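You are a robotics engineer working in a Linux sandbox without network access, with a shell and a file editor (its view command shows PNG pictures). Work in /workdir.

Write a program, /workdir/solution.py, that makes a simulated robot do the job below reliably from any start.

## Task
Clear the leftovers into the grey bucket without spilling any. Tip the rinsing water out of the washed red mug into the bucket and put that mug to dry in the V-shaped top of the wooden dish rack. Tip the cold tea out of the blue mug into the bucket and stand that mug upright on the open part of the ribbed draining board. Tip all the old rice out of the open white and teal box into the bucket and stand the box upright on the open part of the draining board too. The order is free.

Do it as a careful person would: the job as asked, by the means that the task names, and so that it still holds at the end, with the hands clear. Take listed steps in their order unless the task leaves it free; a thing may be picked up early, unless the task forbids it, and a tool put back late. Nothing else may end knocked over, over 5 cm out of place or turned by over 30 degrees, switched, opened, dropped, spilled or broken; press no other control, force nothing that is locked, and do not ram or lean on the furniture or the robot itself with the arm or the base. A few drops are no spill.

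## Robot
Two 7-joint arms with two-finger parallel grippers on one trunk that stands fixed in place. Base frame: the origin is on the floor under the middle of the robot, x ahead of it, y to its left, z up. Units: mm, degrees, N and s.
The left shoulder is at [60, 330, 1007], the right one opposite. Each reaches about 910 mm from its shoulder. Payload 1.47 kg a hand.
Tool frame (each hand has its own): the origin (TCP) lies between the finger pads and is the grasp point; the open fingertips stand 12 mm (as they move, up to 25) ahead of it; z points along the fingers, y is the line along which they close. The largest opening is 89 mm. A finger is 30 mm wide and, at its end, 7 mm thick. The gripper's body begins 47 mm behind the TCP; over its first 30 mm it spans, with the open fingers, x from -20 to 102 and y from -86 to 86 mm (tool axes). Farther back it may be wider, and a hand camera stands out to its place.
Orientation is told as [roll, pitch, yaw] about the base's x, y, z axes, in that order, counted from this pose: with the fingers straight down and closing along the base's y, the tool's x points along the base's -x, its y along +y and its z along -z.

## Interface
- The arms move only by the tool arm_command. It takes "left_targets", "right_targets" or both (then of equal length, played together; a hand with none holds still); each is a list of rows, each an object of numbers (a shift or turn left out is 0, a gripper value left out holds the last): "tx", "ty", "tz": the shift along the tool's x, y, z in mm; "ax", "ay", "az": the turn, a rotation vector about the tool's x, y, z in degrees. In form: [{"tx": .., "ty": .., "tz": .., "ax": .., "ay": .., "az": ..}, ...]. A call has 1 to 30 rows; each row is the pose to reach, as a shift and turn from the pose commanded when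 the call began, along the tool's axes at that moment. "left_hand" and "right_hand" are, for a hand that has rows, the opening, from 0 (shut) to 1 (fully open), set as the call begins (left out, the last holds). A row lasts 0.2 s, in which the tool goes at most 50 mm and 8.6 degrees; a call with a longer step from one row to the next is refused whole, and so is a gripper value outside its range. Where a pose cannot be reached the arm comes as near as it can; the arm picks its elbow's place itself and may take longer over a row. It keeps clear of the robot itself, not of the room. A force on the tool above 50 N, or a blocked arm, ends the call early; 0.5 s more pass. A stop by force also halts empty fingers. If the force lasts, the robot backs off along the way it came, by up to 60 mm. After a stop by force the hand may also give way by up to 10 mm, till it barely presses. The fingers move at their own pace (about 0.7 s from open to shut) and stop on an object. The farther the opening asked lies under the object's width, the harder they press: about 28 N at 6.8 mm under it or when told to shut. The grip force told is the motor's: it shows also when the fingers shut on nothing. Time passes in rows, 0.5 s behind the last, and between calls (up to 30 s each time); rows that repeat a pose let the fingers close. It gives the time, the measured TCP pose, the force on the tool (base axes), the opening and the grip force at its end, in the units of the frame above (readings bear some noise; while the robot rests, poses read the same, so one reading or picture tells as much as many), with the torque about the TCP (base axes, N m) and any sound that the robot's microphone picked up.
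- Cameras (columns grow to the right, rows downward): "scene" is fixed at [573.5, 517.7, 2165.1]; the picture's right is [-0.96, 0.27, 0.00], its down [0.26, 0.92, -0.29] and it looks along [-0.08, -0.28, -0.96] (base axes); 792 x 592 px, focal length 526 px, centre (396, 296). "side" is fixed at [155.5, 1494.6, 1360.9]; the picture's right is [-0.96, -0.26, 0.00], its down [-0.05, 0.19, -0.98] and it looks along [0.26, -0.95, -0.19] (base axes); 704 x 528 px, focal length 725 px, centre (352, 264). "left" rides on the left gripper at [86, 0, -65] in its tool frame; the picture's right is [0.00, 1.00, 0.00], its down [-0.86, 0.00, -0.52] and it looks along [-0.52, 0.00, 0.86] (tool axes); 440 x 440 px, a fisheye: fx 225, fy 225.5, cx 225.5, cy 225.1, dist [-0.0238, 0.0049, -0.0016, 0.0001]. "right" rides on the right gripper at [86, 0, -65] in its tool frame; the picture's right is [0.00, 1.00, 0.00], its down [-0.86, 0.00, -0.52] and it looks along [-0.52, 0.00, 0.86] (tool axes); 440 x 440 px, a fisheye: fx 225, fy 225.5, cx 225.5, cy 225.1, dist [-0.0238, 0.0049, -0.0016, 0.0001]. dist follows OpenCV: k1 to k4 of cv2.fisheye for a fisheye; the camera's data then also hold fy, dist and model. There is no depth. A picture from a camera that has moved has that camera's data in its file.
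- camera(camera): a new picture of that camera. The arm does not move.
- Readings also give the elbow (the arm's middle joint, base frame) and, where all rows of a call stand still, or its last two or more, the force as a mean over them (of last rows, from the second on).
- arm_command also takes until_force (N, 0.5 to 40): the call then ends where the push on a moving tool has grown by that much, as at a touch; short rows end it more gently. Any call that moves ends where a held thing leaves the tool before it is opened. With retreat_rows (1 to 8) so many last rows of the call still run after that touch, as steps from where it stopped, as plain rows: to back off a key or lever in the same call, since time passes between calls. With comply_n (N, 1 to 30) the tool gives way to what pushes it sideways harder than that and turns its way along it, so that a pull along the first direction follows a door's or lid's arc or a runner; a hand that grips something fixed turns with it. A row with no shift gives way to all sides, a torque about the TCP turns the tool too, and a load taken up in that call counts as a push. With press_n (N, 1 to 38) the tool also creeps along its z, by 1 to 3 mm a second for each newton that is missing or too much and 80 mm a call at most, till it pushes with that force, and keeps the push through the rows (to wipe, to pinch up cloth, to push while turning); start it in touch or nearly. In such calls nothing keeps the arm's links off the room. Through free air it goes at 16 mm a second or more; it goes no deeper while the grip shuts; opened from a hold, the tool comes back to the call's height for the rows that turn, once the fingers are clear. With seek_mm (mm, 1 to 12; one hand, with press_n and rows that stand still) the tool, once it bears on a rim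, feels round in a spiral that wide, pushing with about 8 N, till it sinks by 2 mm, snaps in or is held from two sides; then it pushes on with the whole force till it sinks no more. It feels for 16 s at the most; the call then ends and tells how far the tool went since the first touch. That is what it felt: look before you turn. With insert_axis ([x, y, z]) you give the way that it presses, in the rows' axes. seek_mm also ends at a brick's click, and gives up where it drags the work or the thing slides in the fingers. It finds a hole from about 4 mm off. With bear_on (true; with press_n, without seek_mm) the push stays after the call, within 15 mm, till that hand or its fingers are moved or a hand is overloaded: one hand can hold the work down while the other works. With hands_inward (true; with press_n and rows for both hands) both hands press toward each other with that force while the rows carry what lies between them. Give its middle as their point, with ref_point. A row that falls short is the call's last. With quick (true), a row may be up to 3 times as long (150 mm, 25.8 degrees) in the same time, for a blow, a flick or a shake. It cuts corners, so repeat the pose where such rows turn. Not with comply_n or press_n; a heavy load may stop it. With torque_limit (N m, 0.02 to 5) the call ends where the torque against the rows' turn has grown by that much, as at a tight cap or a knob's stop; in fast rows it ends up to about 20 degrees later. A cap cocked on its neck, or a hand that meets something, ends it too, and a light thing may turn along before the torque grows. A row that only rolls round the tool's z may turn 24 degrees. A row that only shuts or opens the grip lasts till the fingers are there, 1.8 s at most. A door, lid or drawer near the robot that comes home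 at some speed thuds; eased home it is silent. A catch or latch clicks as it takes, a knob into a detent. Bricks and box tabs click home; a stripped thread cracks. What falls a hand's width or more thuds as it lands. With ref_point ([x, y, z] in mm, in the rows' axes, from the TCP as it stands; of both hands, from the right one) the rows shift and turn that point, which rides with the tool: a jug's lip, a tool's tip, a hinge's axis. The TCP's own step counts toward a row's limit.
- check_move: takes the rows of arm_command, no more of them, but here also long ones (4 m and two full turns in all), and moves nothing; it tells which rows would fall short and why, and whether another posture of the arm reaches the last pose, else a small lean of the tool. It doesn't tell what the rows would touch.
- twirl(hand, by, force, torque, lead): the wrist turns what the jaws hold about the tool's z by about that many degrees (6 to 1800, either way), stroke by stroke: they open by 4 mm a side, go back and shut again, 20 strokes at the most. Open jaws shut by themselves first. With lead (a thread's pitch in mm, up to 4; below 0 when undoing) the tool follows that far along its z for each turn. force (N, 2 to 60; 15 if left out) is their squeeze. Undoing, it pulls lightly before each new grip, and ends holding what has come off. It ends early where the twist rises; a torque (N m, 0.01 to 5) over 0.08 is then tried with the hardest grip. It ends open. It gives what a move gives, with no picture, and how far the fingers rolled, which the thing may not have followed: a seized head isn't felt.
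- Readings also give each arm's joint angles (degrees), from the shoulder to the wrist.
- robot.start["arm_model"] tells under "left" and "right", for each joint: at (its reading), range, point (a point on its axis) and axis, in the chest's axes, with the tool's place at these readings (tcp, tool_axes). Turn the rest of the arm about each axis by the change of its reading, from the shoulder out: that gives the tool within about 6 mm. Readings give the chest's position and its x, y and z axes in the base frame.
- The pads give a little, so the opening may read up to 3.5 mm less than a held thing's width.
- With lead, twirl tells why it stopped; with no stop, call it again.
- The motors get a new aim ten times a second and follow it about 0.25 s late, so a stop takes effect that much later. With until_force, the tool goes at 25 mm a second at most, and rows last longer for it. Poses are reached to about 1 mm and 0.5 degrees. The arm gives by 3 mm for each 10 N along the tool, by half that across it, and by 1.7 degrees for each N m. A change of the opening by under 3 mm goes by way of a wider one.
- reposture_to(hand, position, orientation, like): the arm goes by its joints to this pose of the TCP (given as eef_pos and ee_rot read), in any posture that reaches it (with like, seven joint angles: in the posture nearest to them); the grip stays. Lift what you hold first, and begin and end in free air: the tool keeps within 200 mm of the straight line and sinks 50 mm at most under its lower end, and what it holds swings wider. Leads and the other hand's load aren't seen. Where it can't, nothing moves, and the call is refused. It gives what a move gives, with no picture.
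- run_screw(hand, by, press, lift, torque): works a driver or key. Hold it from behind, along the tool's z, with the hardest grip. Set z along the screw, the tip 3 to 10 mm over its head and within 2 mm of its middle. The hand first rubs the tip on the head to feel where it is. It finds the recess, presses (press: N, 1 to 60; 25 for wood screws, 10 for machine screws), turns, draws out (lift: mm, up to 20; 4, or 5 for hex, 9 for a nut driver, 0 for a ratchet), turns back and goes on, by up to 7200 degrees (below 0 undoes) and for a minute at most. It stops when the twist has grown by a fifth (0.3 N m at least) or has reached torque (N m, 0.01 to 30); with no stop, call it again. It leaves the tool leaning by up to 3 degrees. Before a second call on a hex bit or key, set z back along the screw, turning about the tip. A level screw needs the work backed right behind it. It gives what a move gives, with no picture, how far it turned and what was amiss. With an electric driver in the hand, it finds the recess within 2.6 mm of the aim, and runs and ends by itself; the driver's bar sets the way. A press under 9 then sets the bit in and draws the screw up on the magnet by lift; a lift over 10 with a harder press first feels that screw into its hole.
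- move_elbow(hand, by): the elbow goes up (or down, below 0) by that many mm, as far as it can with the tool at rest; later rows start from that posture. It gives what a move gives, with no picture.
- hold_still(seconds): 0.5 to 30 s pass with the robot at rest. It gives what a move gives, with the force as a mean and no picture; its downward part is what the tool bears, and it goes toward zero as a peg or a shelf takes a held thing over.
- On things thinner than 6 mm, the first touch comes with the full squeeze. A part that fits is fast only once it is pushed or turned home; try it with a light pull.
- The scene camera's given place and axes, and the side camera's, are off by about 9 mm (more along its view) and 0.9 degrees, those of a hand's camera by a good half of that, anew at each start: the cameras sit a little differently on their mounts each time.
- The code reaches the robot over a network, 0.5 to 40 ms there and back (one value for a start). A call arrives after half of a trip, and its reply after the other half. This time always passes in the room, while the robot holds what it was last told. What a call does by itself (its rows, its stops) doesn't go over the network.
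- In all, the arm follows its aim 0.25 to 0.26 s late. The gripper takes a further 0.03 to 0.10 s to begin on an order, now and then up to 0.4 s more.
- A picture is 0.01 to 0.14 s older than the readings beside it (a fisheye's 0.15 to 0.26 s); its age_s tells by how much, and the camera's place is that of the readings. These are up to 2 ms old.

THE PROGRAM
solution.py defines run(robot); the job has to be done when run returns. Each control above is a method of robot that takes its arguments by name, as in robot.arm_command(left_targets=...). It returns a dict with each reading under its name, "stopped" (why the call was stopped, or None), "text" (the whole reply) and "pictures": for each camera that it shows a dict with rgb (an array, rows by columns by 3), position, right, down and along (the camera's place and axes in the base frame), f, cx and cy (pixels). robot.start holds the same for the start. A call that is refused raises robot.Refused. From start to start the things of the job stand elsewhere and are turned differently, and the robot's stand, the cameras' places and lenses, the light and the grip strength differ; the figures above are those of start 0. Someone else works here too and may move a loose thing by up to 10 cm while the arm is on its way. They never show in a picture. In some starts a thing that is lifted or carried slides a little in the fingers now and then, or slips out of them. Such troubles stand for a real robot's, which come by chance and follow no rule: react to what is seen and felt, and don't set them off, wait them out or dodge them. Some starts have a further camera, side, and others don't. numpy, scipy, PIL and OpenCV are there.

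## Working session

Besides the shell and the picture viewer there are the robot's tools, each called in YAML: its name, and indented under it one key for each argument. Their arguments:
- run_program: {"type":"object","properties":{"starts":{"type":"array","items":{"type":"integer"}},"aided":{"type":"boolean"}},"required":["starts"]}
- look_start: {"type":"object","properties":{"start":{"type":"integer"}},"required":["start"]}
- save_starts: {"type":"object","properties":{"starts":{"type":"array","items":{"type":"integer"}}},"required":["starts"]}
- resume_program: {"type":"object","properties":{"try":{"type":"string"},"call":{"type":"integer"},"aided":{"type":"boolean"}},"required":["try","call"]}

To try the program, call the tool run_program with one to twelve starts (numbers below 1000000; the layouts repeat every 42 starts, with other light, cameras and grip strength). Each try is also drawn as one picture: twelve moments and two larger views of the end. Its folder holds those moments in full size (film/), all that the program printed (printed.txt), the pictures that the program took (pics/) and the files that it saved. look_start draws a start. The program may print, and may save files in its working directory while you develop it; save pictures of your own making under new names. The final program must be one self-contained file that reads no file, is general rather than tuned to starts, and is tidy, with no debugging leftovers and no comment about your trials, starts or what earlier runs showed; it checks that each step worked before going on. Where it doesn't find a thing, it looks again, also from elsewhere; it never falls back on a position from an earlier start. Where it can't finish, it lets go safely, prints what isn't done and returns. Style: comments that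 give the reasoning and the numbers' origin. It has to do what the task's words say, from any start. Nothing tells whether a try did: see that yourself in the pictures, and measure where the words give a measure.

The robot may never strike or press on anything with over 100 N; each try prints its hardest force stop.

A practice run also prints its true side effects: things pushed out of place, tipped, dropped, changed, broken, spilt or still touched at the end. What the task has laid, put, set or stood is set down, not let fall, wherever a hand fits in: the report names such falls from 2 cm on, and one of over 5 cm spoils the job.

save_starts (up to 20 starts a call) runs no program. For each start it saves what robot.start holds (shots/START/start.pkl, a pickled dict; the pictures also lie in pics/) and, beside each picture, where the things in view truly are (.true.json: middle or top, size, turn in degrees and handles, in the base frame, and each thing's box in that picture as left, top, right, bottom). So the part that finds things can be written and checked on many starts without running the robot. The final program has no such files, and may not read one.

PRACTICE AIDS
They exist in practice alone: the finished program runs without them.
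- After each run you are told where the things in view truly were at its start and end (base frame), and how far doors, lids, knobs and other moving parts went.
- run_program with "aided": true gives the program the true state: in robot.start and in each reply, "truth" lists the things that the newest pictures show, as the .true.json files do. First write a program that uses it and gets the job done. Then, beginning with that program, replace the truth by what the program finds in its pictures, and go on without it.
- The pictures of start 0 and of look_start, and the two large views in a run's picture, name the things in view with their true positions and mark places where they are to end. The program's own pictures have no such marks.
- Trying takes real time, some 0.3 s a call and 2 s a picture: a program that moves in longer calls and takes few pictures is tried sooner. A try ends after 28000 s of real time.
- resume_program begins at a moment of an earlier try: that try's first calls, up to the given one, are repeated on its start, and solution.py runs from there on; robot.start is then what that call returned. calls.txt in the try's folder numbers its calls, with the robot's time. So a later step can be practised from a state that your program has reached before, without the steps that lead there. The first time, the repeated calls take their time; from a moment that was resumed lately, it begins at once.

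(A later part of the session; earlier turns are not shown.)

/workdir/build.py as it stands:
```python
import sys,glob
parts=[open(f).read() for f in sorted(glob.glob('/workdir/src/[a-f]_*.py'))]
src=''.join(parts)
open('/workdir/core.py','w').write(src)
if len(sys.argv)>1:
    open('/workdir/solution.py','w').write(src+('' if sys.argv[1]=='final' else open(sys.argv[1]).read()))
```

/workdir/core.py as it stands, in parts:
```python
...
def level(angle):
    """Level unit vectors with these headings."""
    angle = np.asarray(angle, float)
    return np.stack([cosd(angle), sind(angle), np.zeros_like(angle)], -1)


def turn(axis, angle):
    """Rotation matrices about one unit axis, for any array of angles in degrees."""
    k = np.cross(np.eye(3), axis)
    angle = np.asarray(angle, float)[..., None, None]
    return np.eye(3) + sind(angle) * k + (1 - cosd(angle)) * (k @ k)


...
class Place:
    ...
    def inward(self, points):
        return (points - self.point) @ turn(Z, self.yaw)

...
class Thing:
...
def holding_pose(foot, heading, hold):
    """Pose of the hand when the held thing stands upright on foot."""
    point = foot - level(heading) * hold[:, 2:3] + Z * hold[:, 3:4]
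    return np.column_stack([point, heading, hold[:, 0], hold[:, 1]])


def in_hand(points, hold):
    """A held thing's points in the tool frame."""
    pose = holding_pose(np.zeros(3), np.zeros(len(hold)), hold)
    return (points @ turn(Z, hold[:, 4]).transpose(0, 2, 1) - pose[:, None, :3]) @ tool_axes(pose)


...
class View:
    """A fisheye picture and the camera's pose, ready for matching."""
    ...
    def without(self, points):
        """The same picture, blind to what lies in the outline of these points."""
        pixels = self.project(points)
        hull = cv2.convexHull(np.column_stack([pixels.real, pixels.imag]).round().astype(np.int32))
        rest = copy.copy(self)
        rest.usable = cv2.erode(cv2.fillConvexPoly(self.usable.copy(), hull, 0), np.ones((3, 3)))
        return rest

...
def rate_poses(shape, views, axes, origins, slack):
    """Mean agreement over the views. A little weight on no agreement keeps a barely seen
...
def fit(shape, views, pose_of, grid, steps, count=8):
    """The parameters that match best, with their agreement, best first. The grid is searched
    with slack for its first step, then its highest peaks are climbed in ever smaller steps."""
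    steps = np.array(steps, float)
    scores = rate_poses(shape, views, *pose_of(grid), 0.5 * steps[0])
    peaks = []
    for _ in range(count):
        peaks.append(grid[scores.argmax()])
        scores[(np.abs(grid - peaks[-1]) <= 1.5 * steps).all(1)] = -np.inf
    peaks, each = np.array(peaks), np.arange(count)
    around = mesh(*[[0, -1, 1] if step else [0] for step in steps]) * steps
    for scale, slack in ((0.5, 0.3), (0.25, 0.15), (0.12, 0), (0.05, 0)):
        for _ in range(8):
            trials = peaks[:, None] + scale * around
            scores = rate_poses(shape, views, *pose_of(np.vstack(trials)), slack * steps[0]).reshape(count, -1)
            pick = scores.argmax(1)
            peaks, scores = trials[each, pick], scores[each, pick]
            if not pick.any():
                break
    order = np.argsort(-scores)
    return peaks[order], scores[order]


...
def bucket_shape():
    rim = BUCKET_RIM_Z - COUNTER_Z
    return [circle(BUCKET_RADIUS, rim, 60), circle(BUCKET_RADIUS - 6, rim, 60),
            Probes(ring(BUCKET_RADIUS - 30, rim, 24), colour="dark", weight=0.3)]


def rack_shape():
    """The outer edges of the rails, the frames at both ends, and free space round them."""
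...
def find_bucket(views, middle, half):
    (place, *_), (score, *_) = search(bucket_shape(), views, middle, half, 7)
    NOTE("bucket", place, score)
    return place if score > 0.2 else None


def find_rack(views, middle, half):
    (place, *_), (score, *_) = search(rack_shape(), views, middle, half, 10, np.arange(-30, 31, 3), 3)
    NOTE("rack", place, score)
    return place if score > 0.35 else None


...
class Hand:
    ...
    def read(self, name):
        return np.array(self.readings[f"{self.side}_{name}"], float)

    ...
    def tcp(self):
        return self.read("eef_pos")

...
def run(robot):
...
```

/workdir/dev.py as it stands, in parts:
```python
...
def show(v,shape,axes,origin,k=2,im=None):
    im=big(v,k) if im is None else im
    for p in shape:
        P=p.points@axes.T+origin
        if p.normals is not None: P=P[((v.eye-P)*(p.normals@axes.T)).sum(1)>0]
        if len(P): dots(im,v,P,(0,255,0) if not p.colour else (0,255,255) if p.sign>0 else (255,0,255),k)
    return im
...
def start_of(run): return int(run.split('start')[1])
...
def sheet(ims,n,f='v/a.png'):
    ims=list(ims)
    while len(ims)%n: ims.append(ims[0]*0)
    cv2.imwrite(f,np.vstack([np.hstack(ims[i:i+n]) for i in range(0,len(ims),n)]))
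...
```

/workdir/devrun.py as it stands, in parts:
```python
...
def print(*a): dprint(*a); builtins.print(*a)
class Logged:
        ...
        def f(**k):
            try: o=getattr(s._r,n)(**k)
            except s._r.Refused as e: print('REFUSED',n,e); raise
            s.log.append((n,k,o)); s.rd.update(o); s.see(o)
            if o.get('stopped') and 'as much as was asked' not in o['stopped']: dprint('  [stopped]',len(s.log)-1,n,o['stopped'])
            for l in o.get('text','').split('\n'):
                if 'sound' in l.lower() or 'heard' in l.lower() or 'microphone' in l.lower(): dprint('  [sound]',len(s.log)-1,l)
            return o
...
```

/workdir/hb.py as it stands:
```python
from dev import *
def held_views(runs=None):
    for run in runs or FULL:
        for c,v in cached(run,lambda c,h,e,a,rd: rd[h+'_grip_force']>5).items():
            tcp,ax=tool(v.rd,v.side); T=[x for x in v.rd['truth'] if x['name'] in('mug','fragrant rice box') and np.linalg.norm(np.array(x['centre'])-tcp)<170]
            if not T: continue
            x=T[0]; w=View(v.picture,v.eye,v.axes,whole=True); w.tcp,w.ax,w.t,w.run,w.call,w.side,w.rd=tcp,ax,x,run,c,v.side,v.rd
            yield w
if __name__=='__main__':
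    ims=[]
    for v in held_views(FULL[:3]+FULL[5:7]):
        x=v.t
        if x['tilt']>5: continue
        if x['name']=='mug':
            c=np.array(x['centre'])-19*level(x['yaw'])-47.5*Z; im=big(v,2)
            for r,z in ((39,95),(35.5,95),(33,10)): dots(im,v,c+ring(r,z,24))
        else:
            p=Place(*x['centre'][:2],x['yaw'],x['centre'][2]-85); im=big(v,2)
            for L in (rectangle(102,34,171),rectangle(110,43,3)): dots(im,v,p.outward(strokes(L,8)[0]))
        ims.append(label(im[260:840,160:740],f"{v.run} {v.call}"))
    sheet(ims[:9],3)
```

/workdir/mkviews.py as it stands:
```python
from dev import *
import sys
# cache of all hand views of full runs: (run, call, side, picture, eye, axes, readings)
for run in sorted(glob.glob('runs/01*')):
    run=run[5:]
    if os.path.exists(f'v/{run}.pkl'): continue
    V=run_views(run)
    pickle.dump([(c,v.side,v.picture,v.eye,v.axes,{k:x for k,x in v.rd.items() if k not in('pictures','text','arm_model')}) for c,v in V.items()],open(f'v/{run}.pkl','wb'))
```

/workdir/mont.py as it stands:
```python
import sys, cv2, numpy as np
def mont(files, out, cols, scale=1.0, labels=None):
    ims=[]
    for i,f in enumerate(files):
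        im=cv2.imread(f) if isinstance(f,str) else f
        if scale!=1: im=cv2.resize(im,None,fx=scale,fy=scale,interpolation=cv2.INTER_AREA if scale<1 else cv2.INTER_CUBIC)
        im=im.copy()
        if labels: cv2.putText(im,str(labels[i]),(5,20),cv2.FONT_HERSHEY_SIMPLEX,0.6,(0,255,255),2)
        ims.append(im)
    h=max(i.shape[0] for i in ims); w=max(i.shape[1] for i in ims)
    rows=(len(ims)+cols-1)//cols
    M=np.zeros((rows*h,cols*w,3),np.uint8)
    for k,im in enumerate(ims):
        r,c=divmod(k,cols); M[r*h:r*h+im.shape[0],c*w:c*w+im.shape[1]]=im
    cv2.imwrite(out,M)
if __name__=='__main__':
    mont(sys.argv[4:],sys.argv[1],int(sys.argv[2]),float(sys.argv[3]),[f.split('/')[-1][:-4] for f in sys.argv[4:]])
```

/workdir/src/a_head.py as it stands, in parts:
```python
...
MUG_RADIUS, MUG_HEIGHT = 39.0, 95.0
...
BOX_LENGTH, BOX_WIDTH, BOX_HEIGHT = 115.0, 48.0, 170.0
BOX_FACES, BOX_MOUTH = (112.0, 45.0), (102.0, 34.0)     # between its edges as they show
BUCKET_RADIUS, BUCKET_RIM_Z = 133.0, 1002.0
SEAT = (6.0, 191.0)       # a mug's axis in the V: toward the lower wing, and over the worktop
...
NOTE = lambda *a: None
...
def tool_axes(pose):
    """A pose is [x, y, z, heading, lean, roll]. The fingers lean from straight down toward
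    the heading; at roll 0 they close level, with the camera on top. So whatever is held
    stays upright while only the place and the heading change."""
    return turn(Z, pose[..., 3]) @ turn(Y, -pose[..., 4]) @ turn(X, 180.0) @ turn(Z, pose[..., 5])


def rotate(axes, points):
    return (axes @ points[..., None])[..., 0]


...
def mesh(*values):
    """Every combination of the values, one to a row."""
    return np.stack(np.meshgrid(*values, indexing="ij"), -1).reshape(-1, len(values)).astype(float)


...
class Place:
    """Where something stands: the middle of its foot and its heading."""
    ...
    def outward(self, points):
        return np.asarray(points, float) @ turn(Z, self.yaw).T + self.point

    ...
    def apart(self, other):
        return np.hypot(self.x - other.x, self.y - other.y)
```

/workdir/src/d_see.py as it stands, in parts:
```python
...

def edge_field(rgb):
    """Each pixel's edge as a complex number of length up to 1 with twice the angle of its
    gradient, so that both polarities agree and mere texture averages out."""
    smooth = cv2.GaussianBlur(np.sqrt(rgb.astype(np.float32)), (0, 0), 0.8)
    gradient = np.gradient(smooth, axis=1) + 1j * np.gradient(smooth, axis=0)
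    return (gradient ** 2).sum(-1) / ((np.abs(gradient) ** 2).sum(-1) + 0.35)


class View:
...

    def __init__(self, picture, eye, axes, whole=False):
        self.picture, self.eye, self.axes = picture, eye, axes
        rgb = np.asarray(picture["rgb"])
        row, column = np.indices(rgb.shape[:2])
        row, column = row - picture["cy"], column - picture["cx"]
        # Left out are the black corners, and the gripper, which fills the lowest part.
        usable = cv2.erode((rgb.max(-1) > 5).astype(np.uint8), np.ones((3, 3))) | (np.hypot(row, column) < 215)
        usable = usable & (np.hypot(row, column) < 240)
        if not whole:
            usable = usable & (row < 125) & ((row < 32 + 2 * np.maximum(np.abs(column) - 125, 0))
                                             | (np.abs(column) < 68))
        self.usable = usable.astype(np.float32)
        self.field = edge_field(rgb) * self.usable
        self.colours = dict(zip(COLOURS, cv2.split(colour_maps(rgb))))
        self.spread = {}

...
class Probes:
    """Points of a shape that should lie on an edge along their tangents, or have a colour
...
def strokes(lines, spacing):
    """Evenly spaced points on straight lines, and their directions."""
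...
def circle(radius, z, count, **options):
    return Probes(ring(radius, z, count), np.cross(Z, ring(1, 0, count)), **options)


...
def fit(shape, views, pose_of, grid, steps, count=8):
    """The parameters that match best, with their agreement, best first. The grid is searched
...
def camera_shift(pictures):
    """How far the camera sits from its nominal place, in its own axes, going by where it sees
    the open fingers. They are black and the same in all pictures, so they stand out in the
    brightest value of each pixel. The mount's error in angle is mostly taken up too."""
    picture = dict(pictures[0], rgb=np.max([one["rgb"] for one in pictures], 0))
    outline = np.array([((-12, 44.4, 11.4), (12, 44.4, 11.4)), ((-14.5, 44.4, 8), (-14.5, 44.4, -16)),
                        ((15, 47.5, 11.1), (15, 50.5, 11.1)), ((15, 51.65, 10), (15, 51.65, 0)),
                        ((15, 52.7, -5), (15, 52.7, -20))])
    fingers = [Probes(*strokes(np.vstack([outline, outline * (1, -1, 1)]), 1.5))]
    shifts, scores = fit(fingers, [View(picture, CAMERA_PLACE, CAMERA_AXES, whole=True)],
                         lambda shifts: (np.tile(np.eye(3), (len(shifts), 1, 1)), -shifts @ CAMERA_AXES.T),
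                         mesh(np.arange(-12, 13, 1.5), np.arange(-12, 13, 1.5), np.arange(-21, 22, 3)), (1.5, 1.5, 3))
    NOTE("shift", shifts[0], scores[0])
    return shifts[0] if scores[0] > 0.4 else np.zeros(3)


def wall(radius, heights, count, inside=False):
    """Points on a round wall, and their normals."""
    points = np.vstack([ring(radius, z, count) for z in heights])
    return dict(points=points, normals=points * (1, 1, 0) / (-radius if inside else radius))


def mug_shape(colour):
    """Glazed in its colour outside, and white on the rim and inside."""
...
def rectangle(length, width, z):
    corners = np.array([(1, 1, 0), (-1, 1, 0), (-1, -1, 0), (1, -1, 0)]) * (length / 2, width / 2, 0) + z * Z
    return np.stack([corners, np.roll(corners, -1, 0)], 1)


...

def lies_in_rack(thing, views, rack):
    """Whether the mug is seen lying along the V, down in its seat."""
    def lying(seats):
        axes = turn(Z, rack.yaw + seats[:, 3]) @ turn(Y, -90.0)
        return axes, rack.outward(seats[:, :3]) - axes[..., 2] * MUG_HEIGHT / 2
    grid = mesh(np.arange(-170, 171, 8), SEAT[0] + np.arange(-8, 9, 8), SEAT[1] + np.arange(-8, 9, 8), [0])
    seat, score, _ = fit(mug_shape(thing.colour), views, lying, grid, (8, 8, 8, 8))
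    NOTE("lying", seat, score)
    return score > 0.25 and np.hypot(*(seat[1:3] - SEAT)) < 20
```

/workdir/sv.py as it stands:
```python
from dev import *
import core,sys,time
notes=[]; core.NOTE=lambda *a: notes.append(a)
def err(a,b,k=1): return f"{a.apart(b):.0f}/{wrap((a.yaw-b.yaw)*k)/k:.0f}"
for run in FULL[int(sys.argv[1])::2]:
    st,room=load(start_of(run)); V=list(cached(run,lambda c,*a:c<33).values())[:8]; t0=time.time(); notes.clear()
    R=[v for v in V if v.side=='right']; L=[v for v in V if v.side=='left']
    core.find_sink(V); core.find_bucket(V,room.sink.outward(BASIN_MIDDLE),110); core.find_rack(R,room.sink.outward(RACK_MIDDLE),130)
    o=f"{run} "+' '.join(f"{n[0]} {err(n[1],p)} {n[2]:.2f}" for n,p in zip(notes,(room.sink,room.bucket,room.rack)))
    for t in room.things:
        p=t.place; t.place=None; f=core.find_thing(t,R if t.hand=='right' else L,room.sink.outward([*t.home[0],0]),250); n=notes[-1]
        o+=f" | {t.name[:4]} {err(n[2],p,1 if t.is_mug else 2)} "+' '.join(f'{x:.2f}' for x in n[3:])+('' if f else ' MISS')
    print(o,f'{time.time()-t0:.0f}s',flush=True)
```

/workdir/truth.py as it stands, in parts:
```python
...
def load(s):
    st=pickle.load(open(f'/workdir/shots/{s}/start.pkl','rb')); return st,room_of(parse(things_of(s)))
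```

```bash
cd /workdir; cat > x5.py <<'E'
from hb import *
import core
notes=[]; core.NOTE=lambda *a: notes.append(a)
ims=[]
for w in held_views():
    st,room=load(start_of(w.run)); x=w.t; t=room.things[1 if x['name']!='mug' else 0]
    log=[l for l in open(f'runs/{w.run}/dev.txt') if ' plan ' in l and int(l.split()[0])<w.call][-1]; hold=np.array(log[log.index('[')+1:log.index(']')].split(),float)
    if hold[1]: continue
    v=View(w.picture,w.eye,w.axes).without(in_hand(t.points*1.15,hold[None])[0]@w.ax.T+w.tcp)
    if x['tilt']>45: core.find_rack([v],room.rack.point+(30,-40,0),110); p=room.rack; S=rack_shape()
    else: core.find_bucket([v],room.bucket.point+(30,-40,0),110); p=room.bucket; S=bucket_shape()
    n=notes[-1]; print(w.run[9:],x['name'][-3:],n[0][:4],p.inward(n[1].point)[:2].round(),f'{n[1].yaw-p.yaw:.0f} {n[2]:.2f}',end=' | ')
    if len(ims)<6 and (x['tilt']>45 or x['name']!='mug'):
        im=show(v,S,turn(Z,n[1].yaw),n[1].point,1.4); im[cv2.resize(v.usable,im.shape[:2])<.5]//=3; ims.append(im)
sheet(ims,3)
E
python3 x5.py
```

```text
1 mug buck [ 6. -1.] 0 0.34 | 1 mug rack [87.  3.] 1 0.22 | 1 mug buck [3. 1.] 0 0.31 | 1 box buck [ 123. -104.] 0 0.12 | 2 mug buck [4. 1.] 0 0.37 | 2 mug rack [-79.  -3.] 1 0.20 | 2 mug buck [ 2. -1.] 0 0.37 | 2 box buck [  72. -133.] 0 0.11 | 3 mug buck [2. 2.] 0 0.35 | 3 mug rack [55.  2.] 1 0.25 | 3 mug buck [6. 2.] 0 0.33 | 3 box buck [33. 71.] 0 0.15 | 0 mug buck [ 3. -2.] 0 0.31 | 0 box buck [101.  -1.] 0 0.19 | 10 mug buck [ 3. -1.] 0 0.35 | 10 mug rack [91.  1.] 1 0.21 | 10 mug buck [3. 1.] 0 0.32 | 10 box buck [-82.  66.] 0 0.16 | 11 mug buck [4. 3.] 0 0.33 | 11 mug rack [113.   1.] 1 0.21 | 11 mug buck [3. 3.] 0 0.34 | 11 box buck [  8. -71.] 0 0.16 | 12 mug buck [3. 0.] 0 0.33 | 12 mug rack [44.  3.] 1 0.21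 | 12 mug buck [ 1. -1.] 0 0.37 | 4 mug buck [5. 3.] 0 0.32 | 4 mug rack [121.   4.] 1 0.22 | 4 mug buck [ 5. -1.] 0 0.31 | 4 box buck [-30.  68.] 0 0.16 | 5 mug buck [6. 2.] 0 0.31 | 5 box buck [ 118. -111.] 0 0.13 | 6 mug buck [1. 4.] 0 0.39 | 6 mug rack [59.  1.] 0 0.19 | 6 mug buck [ 1. -0.] 0 0.33 | 6 box buck [ 103. -136.] 0 0.11 | 7 mug buck [4. 1.] 0 0.32 | 7 mug rack [121.   1.] -1 0.21 | 7 mug buck [ 0. -1.] 0 0.32 | 7 box buck [79.  5.] 0 0.21 | 8 mug buck [ 3. -2.] 0 0.33 | 8 box buck [93. 69.] 0 0.19 | 9 mug buck [0. 3.] 0 0.44 | 9 mug rack [56. -0.] -0 0.22 | 9 mug buck [4. 3.] 0 0.36 | 9 box buck [99. 79.] 0 0.17 | 
```

View /workdir/v/a.png

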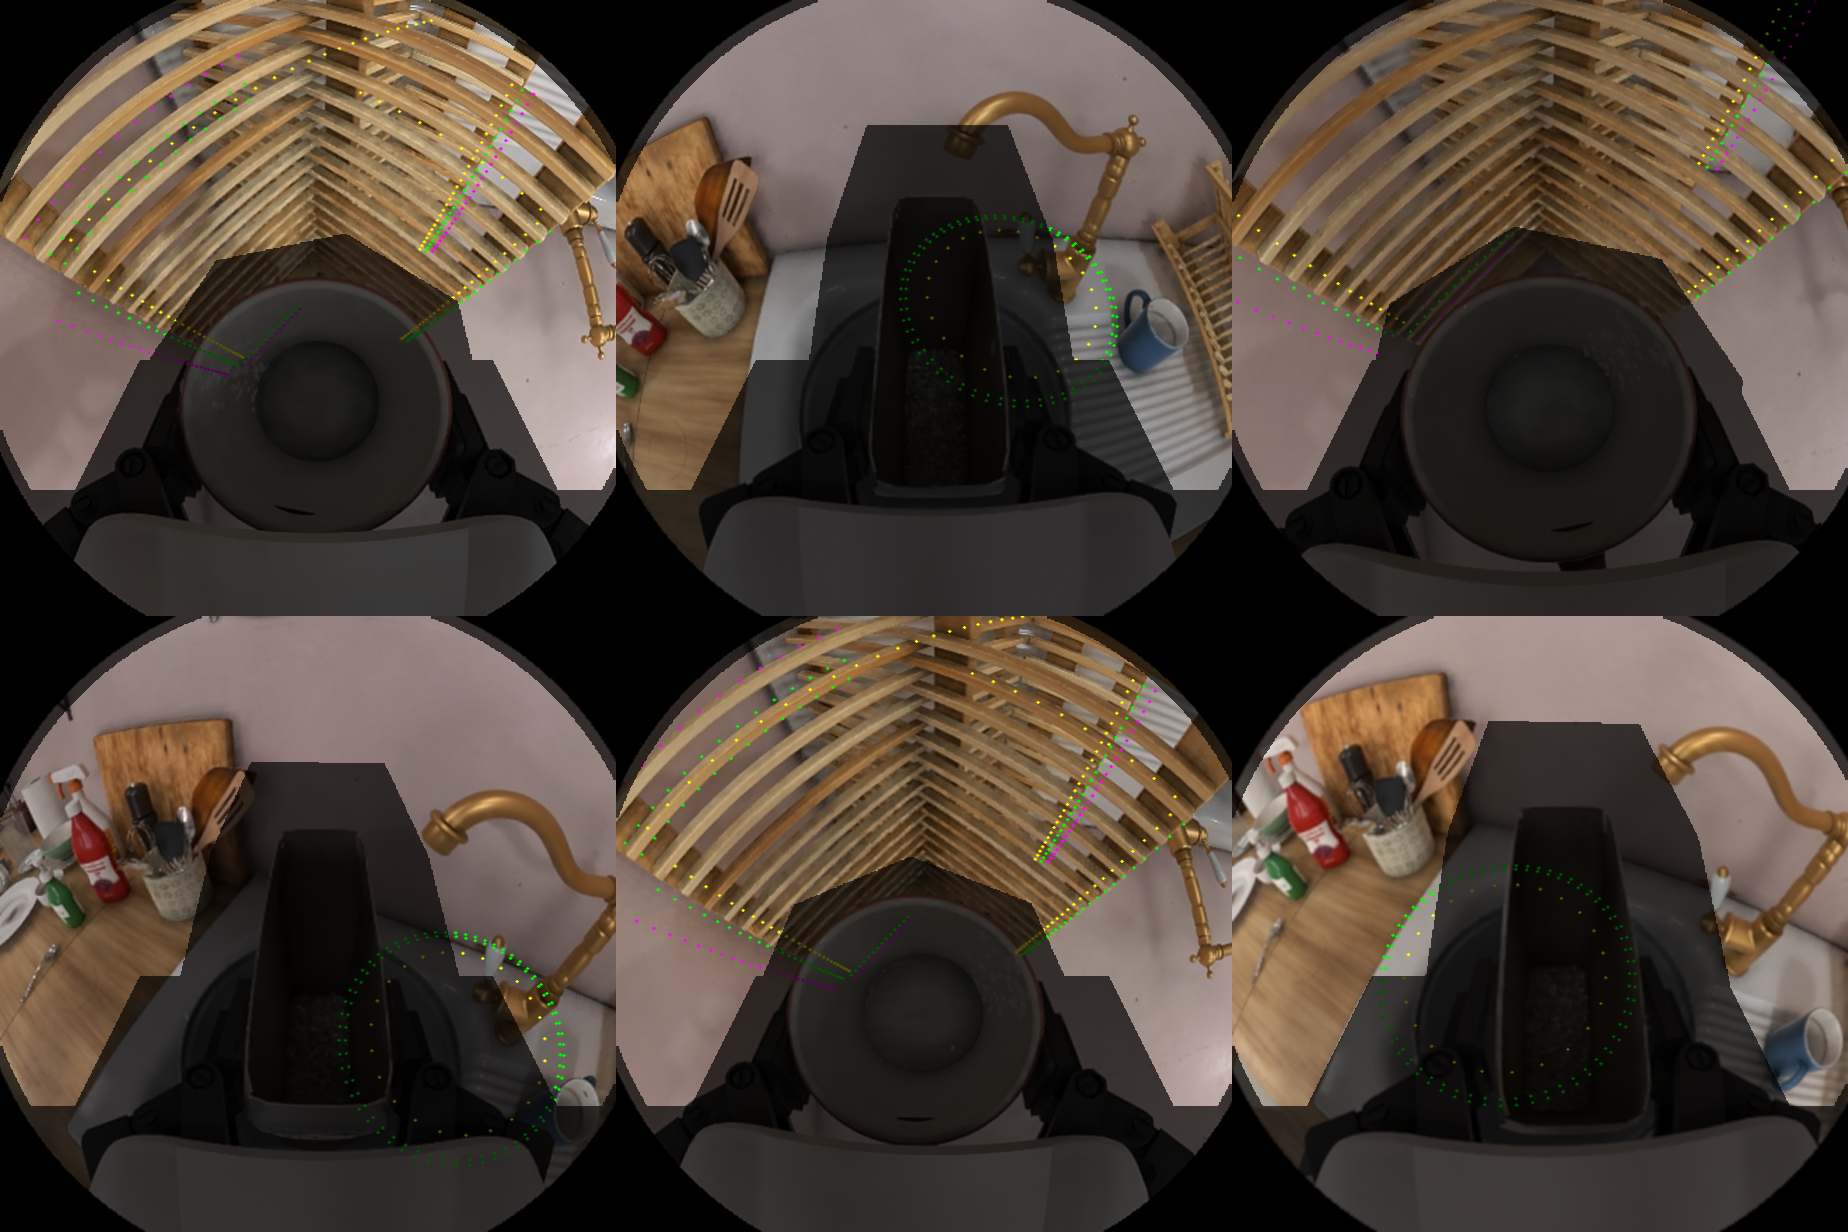

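```bash
cd /workdir; python3 - <<'E'
p='src/d_see.py'; s=open(p).read()
s=s.replace('''def edge_field(rgb):''','''def edge_field(rgb, scale):''')
s=s.replace('''(0, 0), 0.8)
    gradient = np.gradient(smooth, axis=1) + 1j * np.gradient(smooth, axis=0)''','''(0, 0), 0.8 * scale)
    gradient = scale * (np.gradient(smooth, axis=1) + 1j * np.gradient(smooth, axis=0))''')
a=s.index("    def __init__(self, picture, eye, axes, whole"); b=s.index("        self.colours = dict")
s=s[:a]+'''    def __init__(self, picture, eye, axes, of="room"):
        """Left out are the black corners, and the gripper unless the view is of its "fingers".
        A view of its "load" leaves out only its body, and is so near that edges are broad."""
        self.picture, self.eye, self.axes = picture, eye, axes
        rgb = np.asarray(picture["rgb"])
        row, column = np.indices(rgb.shape[:2])
        row, column = row - picture["cy"], column - picture["cx"]
        usable = cv2.erode((rgb.max(-1) > 5).astype(np.uint8), np.ones((3, 3))) | (np.hypot(row, column) < 215)
        usable = usable & (np.hypot(row, column) < 240)
        if of != "fingers":
            usable = usable & (row < 120)
        if of == "room":
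            usable = usable & ((row < 32 + 2 * np.maximum(np.abs(column) - 125, 0)) | (np.abs(column) < 68))
        self.usable = usable.astype(np.float32)
        self.field = edge_field(rgb, 2.0 if of == "load" else 1.0) * self.usable
'''+s[b:]
s=s.replace("CAMERA_AXES, whole=True)]",'CAMERA_AXES, of="fingers")]')
a=s.index("def lies_in_rack")
s=s[:a]+'''def rack_below(view, rack):
    """The rack as seen from just over its V, where its ends are out of sight. Its length does
    not show there, and hardly matters."""
    def aside(rows):
        return turn(Z, rack.yaw + rows[:, 1]), rack.outward(rows[:, :1] * Y)
    rows, scores = fit(rack_shape(), [view], aside, mesh(np.arange(-110, 111, 5), np.arange(-20, 21, 2)), (5, 2))
    NOTE("rack below", rows[0], scores[0])
    return Place(*rack.outward(rows[0, 0] * Y)[:2], rack.yaw + rows[0, 1]) if scores[0] > 0.15 else None


def lies_in_rack(thing, views, rack):
    """Whether the mug is seen lying along the V, down in its seat."""
    def lying(seats):
        axes = turn(Z, rack.yaw + seats[:, 3]) @ turn(Y, -90.0)
        return axes, rack.outward(seats[:, :3]) - axes[..., 2] * MUG_HEIGHT / 2
    grid = mesh(np.arange(-170, 171, 6), SEAT[0] + np.arange(-12, 13, 6), SEAT[1] + np.arange(-12, 13, 6), [0])
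    seats, scores = fit(mug_shape(thing.colour), views, lying, grid, (6, 6, 6, 6))
    NOTE("lying", seats[0], scores[0])
    return scores[0] > 0.22 and np.hypot(*(seats[0, 1:3] - SEAT)) < 20


def inside_shape(thing):
    """What shows of a held thing, whose mouth faces the camera. The mouth alone would fit
    two tilts; the bottom, or what lies on it, tells them apart."""
    if thing.is_mug:
        return [circle(MUG_RADIUS - 0.5, MUG_HEIGHT - 1, 48, weight=2), circle(MUG_RADIUS - 5, 16, 24, weight=2),
                Probes(**wall(MUG_RADIUS, (30, 60), 12), colour=thing.colour, weight=3)]
    mouth = rectangle(*BOX_MOUTH_NEAR, BOX_HEIGHT + 1)
    return [Probes(*strokes(mouth, 4), weight=2), Probes(*strokes(mouth[1::2], 4)),
            Probes(*strokes(rectangle(BOX_FACES[0] - 3, BOX_FACES[1] - 3, 14), 8), weight=1.2)]


def measure_hold(thing, view, tcp, axes, hold):
    """The hold as it is now, or None. Between flat pads a thing can only slide and swing in
    their plane; a sideways shift is fitted too, to take up the camera's error."""
    def holds(rows):
        return np.column_stack([rows[:, 2], 0 * rows[:, 2], rows[:, :2], np.full(len(rows), hold[4])])

    def held(rows):
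        pose = holding_pose(np.zeros(3), np.zeros(len(rows)), holds(rows))
        turned = axes @ tool_axes(pose).transpose(0, 2, 1)
        return turned, tcp - rotate(turned, pose[:, :3]) + rows[:, 3:] * axes[:, 1]
    grid = mesh(np.arange(-24, 25, 3), np.arange(-21, 49, 3), np.arange(-48, 49, 4), [0]) + (*hold[[2, 3, 0]], 0)
    rows, scores = fit(inside_shape(thing), [view], held, grid, (3, 3, 4, 1.5))
    NOTE("hold", holds(rows)[0], scores[0])
    return holds(rows)[0] if scores[0] > 0.3 else None
'''
open(p,'w').write(s)
p='src/a_head.py'; s=open(p).read()
s=s.replace("BUCKET_RADIUS, BUCKET_RIM_Z","BOX_MOUTH_NEAR = (109.0, 33.5)     # from near, the thin end flaps show too\nBUCKET_RADIUS, BUCKET_RIM_Z")
open(p,'w').write(s)
s=open('hb.py').read().replace("whole=True",'of="load"').replace("            yield w","""            log=[l for l in open(f'runs/{run}/dev.txt') if ' plan ' in l and int(l.split()[0])<c][-1]; w.hold=np.array(log[log.index('[')+1:log.index(']')].split(),float)
            w.thing=Thing('x',v.side,'red' if v.side=='right' else 'blue',x['name']=='mug')
            if w.hold[1]==0: yield w""")
s=s[:s.index("if __name__")]+'''if __name__=='__main__':
  import core,sys
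  notes=[]; core.NOTE=lambda *a: notes.append(a); R={}; np.set_printoptions(precision=2)
  for v in held_views(sys.argv[1:] or None):
    x=v.t; t=v.thing; st,room=load(start_of(v.run)%42); core.measure_hold(t,v,v.tcp,v.ax,v.hold); _,h,sc=notes[-1]
    c,top=in_hand(np.array([(19,0,47.5),(19,0,48.5)] if t.is_mug else [(0,0,85),(0,0,86.)]),h[None])[0]@v.ax.T+v.tcp; e=(c-x['centre'])@v.ax; tilt=np.degrees(np.arccos(min((top-c)[2],1)))
    if np.abs(e).max()>6 or abs(tilt-x['tilt'])>5 or sc<.3: print(v.run[4:],v.call,x['name'][-3:],h-v.hold,f'{sc:.2f} err',e,f'tilt {tilt:.0f} vs',x['tilt']); continue
    R.setdefault((x['name'][-3:],v.side,int(x['tilt']+15)//40),[]).append((sc,*e,tilt-x['tilt']))
    if t.is_mug and v.side=='right' and v.tcp[1]<-250 and x['tilt']>45: k='rack'; f=core.rack_below(v.without(in_hand(t.points*(1.1,1.1,1),h[None])[0]@v.ax.T+v.tcp),Place(*room.rack.outward((0,33,0))[:2],room.rack.yaw)); R.setdefault(k,[]).append((notes[-1][2],notes[-1][1][0]+33,notes[-1][1][1]))
    elif np.linalg.norm((v.tcp-room.bucket.point)[:2])<70 and x['tilt']<20: f=core.find_bucket([v.without(in_hand(t.points*(1.1,1.1,1),h[None])[0]@v.ax.T+v.tcp)],room.bucket.point+(30,-40,0),110); n=notes[-1]; R.setdefault('bucket'+x['name'][-3:],[]).append((n[2],*(n[1].point-room.bucket.point)[:2]))
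  for k,r in R.items(): print(k,len(r),'mean',np.mean(r,0),'min',np.min(r,0)[0].round(2),'maxabs',np.abs(r).max(0)[1:])
'''
open('hb.py','w').write(s)
E
python3 build.py devrun.py; python3 hb.py
```

```text
start11 149 box [ 42.72   0.    12.54 -14.64   0.  ] 0.39 err [44.54 21.36 27.05] tilt 43 vs 39
start7 77 mug [-22.8    0.     2.64   4.71   0.  ] 0.34 err [-8.43  1.17 -3.94] tilt 67 vs 59
('mug', 'right', 0) 10 mean [ 0.5   0.52 -0.08 -0.66  0.37] min 0.48 maxabs [1.95 1.07 1.39 1.76]
bucketmug 23 mean [0.4  4.57 1.49] min 0.35 maxabs [12.78  8.86]
('mug', 'right', 2) 9 mean [ 0.52 -0.45 -0.04  0.03 -0.59] min 0.47 maxabs [0.88 1.   0.67 1.  ]
rack 9 mean [0.2  0.87 0.73] min 0.13 maxabs [2.75 1.94]
('mug', 'left', 0) 13 mean [ 0.62  0.76 -0.43 -0.41  0.35] min 0.58 maxabs [2.13 1.54 2.06 1.9 ]
('box', 'left', 0) 11 mean [ 0.5  -1.04  0.11  0.59  1.23] min 0.38 maxabs [2.77 0.46 3.88 4.4 ]
bucketbox 11 mean [ 0.33 -5.73  1.69] min 0.3 maxabs [49.52 13.76]
```

```bash
cd /workdir; python3 - <<'E'
p='src/d_see.py'; s=open(p).read()
a=s.index("def rack_below"); b=s.index("def lies_in_rack")
s=s[:a]+'''def track(shape, view, place, offsets, steps):
    """The new place of something that has been moved, or None. Much of it is hidden when the
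    hand is over it, so a new place has to fit clearly better than the old one."""
    def moved(rows):
        return turn(Z, place.yaw + rows[:, 2]), place.outward(rows * (1, 1, 0))
    best = fit(shape, [view], moved, offsets, steps)[0][0]
    old, new = rate_poses(shape, [view], *moved(np.array([0 * best, best])), 3)
    NOTE("track", best, old, new)
    if new > old + 0.06 and (np.hypot(*best[:2]) > 12 or abs(best[2]) > 4):
        return Place(*moved(best[None])[1][0, :2], place.yaw + best[2])
    return None


def track_bucket(view, bucket):
    reach = np.arange(-105, 106, 7)
    return track(bucket_shape(), view, bucket, mesh(reach, reach, [0]), (7, 7, 0))


def track_rack(view, rack):
    """From just over the V its ends are out of sight, and a shift along it does no harm."""
    return track(rack_shape(), view, rack, mesh([0], np.arange(-105, 106, 5), np.arange(-20, 21, 2)), (0, 5, 2))


'''+s[b:]
s=s.replace("0.5 * steps[0])","0.5 * steps[:2].max())").replace("slack * steps[0]).reshape(count, -1)","slack * steps[:2].max())\n            scores = scores.reshape(count, -1)")
s=s.replace("with slack for its first step,","with slack for its steps in mm, which come first,")
open(p,'w').write(s)
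E
python3 build.py devrun.py; cat > x5.py <<'E'
from hb import *
import core
notes=[]; core.NOTE=lambda *a: notes.append(a); R={}; rng=np.random.default_rng(0); np.set_printoptions(precision=2)
for v in held_views():
    x=v.t; t=v.thing; st,room=load(start_of(v.run)); w=v.without(in_hand(t.points*(1.1,1.1,1),v.hold[None])[0]@v.ax.T+v.tcp)
    if start_of(v.run)==11 and not t.is_mug: continue
    for d in (0,25,60):
        if x['tilt']>45: f=core.track_rack(w,Place(*room.rack.outward((0,d*rng.choice([-1,1])+rng.normal()*2,0))[:2],room.rack.yaw+rng.normal()*.5)); p=room.rack; k='rack'
        else: f=core.track_bucket(w,Place(*(room.bucket.point+(4,0,0)+d*level(rng.uniform(0,360))+rng.normal(size=3)*2)[:2])); p=room.bucket; k='bucket'+x['name'][-3:]
        R.setdefault((k,d),[]).append((f.apart(p) if f else -1,notes[-1][3]-notes[-1][2]))
for k,r in sorted(R.items()): r=np.array(r); print(k,r[:,0].round().astype(int),'gain',np.percentile(r[:,1],[0,50,100]))
E
python3 x5.py
```

```text
('bucketbox', 0) [-1 -1 -1 -1 -1 -1 -1 -1 -1 -1 -1] gain [0.   0.03 0.05]
('bucketbox', 25) [12  8 11  9 -1 -1 12  7 11 15 13] gain [0.05 0.15 0.29]
('bucketbox', 60) [12  8 11  9 50 23 12  7 11 17 12] gain [0.11 0.27 0.37]
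('bucketmug', 0) [-1 -1 -1 -1 -1 -1 -1 -1 -1 -1 -1 -1 -1 -1 -1 -1  9 -1 -1 -1 -1  7 10] gain [-0.03  0.02  0.08]
('bucketmug', 25) [14  2  8  5  3 10  7 10 11  9 10  2  2 13  9  5 11  2 11  1  3  7 10] gain [0.14 0.24 0.38]
('bucketmug', 60) [13  2  9  5  3 10  5  9 10  9  7  2  2 13  9  4 10  1 11  5  3  7 10] gain [0.28 0.35 0.47]
('rack', 0) [-1 -1 -1 -1 -1 -1 -1 -1 -1 -1] gain [-0.    0.01  0.05]
('rack', 25) [3 1 2 1 1 3 3 1 1 0] gain [0.22 0.32 0.35]
('rack', 60) [3 2 2 1 1 3 3 0 1 0] gain [0.29 0.34 0.4 ]
```

```bash
cd /workdir; grep -h -i "refused" runs/01*/printed.txt | cut -c1-330 | sort | uniq -c; grep -il "refused" runs/01*/printed.txt; grep -h "\[stopped\]" runs/01*/dev.txt | cut -c1-260
```

```text
      5 REFUSED arm_command row 1 steps farther than a row can; nothing moved
      4 REFUSED reposture_to it found no way there; nothing moved
runs/011_start0/printed.txt
runs/011_start12/printed.txt
runs/011_start8/printed.txt
  [stopped] 150 arm_command stopped in row 4 (left hand): the held thing left the tool; the commanded pose is now the measured one
  [stopped] 50 reposture_to stopped (right hand): the arm was blocked; the commanded pose is now the measured one
  [stopped] 68 reposture_to stopped (right hand): the arm was blocked; the commanded pose is now the measured one
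  [stopped] 108 reposture_to stopped (right hand): the arm was blocked (forearm on something outside); the commanded pose is now the measured one
  [stopped] 109 arm_command stopped in row 2 (right hand): the arm was blocked (forearm on something outside); the commanded pose is now the measured one
  [stopped] 126 reposture_to stopped (right hand): the arm was blocked; the commanded pose is now the measured one
```

```bash
cd /workdir; grep -B2 -A1 "found no way" runs/011_start*/dev.txt | cut -c1-190 | head -30; cat > x1.py <<'E'
from dev import *
for run in ('011_start0','011_start12','011_start8'):
    for l in open(f'runs/{run}/calls.txt'):
        if 'efus' in l: print(run,l[:300])
E
python3 x1.py; sed -n 1,3p runs/011_start8/calls.txt | cut -c1-200
```

```text
runs/011_start0/dev.txt-  [moved] 57 red [ 602. -416. 1120.] -90.0 89 -> [ 602. -419. 1108.] -88.0 86 L [226.1, 445.3, 1218.9] R [569.2, -403.2, 1107.3]
runs/011_start0/dev.txt-  [moved] 58 red [ 602. -419. 1108.] -88.0 86 -> [ 599. -419. 1107.] -91.0 89 L [226.2, 445.3, 1218.9] R [504.1, -403.2, 1174.8]
runs/011_start0/dev.txt:REFUSED reposture_to it found no way there; nothing moved
runs/011_start0/dev.txt:Stopped: it found no way there; nothing moved
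runs/011_start0/dev.txt-64 t131 find red mug (499.0,-63.3,93.0) 0.18 -0.53
--
runs/011_start12/dev.txt-139 t315 find rice box (208.3,577.6,92.4) 0.38
runs/011_start12/dev.txt-The rice box is not where it was.
runs/011_start12/dev.txt:REFUSED reposture_to it found no way there; nothing moved
runs/011_start12/dev.txt:Stopped with the rice box: it found no way there; nothing moved
runs/011_start12/dev.txt-REFUSED arm_command row 1 steps farther than a row can; nothing moved
--
runs/011_start12/dev.txt-154 t350 find rice box (324.5,438.9,175.4) 0.60
runs/011_start12/dev.txt-154 t350 plan rice box [ 62. 180.  30. 139.   0.] -0.38 ['take', 'lift', 'to_bucket', 'tip', 'right', 'to_board', 'stand']
runs/011_start12/dev.txt:REFUSED reposture_to it found no way there; nothing moved
runs/011_start12/dev.txt:Stopped with the rice box: it found no way there; nothing moved
runs/011_start12/dev.txt-157 t360 find rice box (323.4,438.8,-4.6) 0.61
runs/011_start12/dev.txt-157 t360 plan rice box [ 62. 180.  30. 139.   0.] -0.49 ['take', 'lift', 'to_bucket', 'tip', 'right', 'to_board', 'stand']
runs/011_start12/dev.txt:REFUSED reposture_to it found no way there; nothing moved
runs/011_start12/dev.txt:Stopped with the rice box: it found no way there; nothing moved
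runs/011_start12/dev.txt-164 t382 find rice box (121.0,710.0,90.6) 0.36
1 1.5 s reposture_to
2 2.9 s reposture_to
3 4.2 s reposture_to
```

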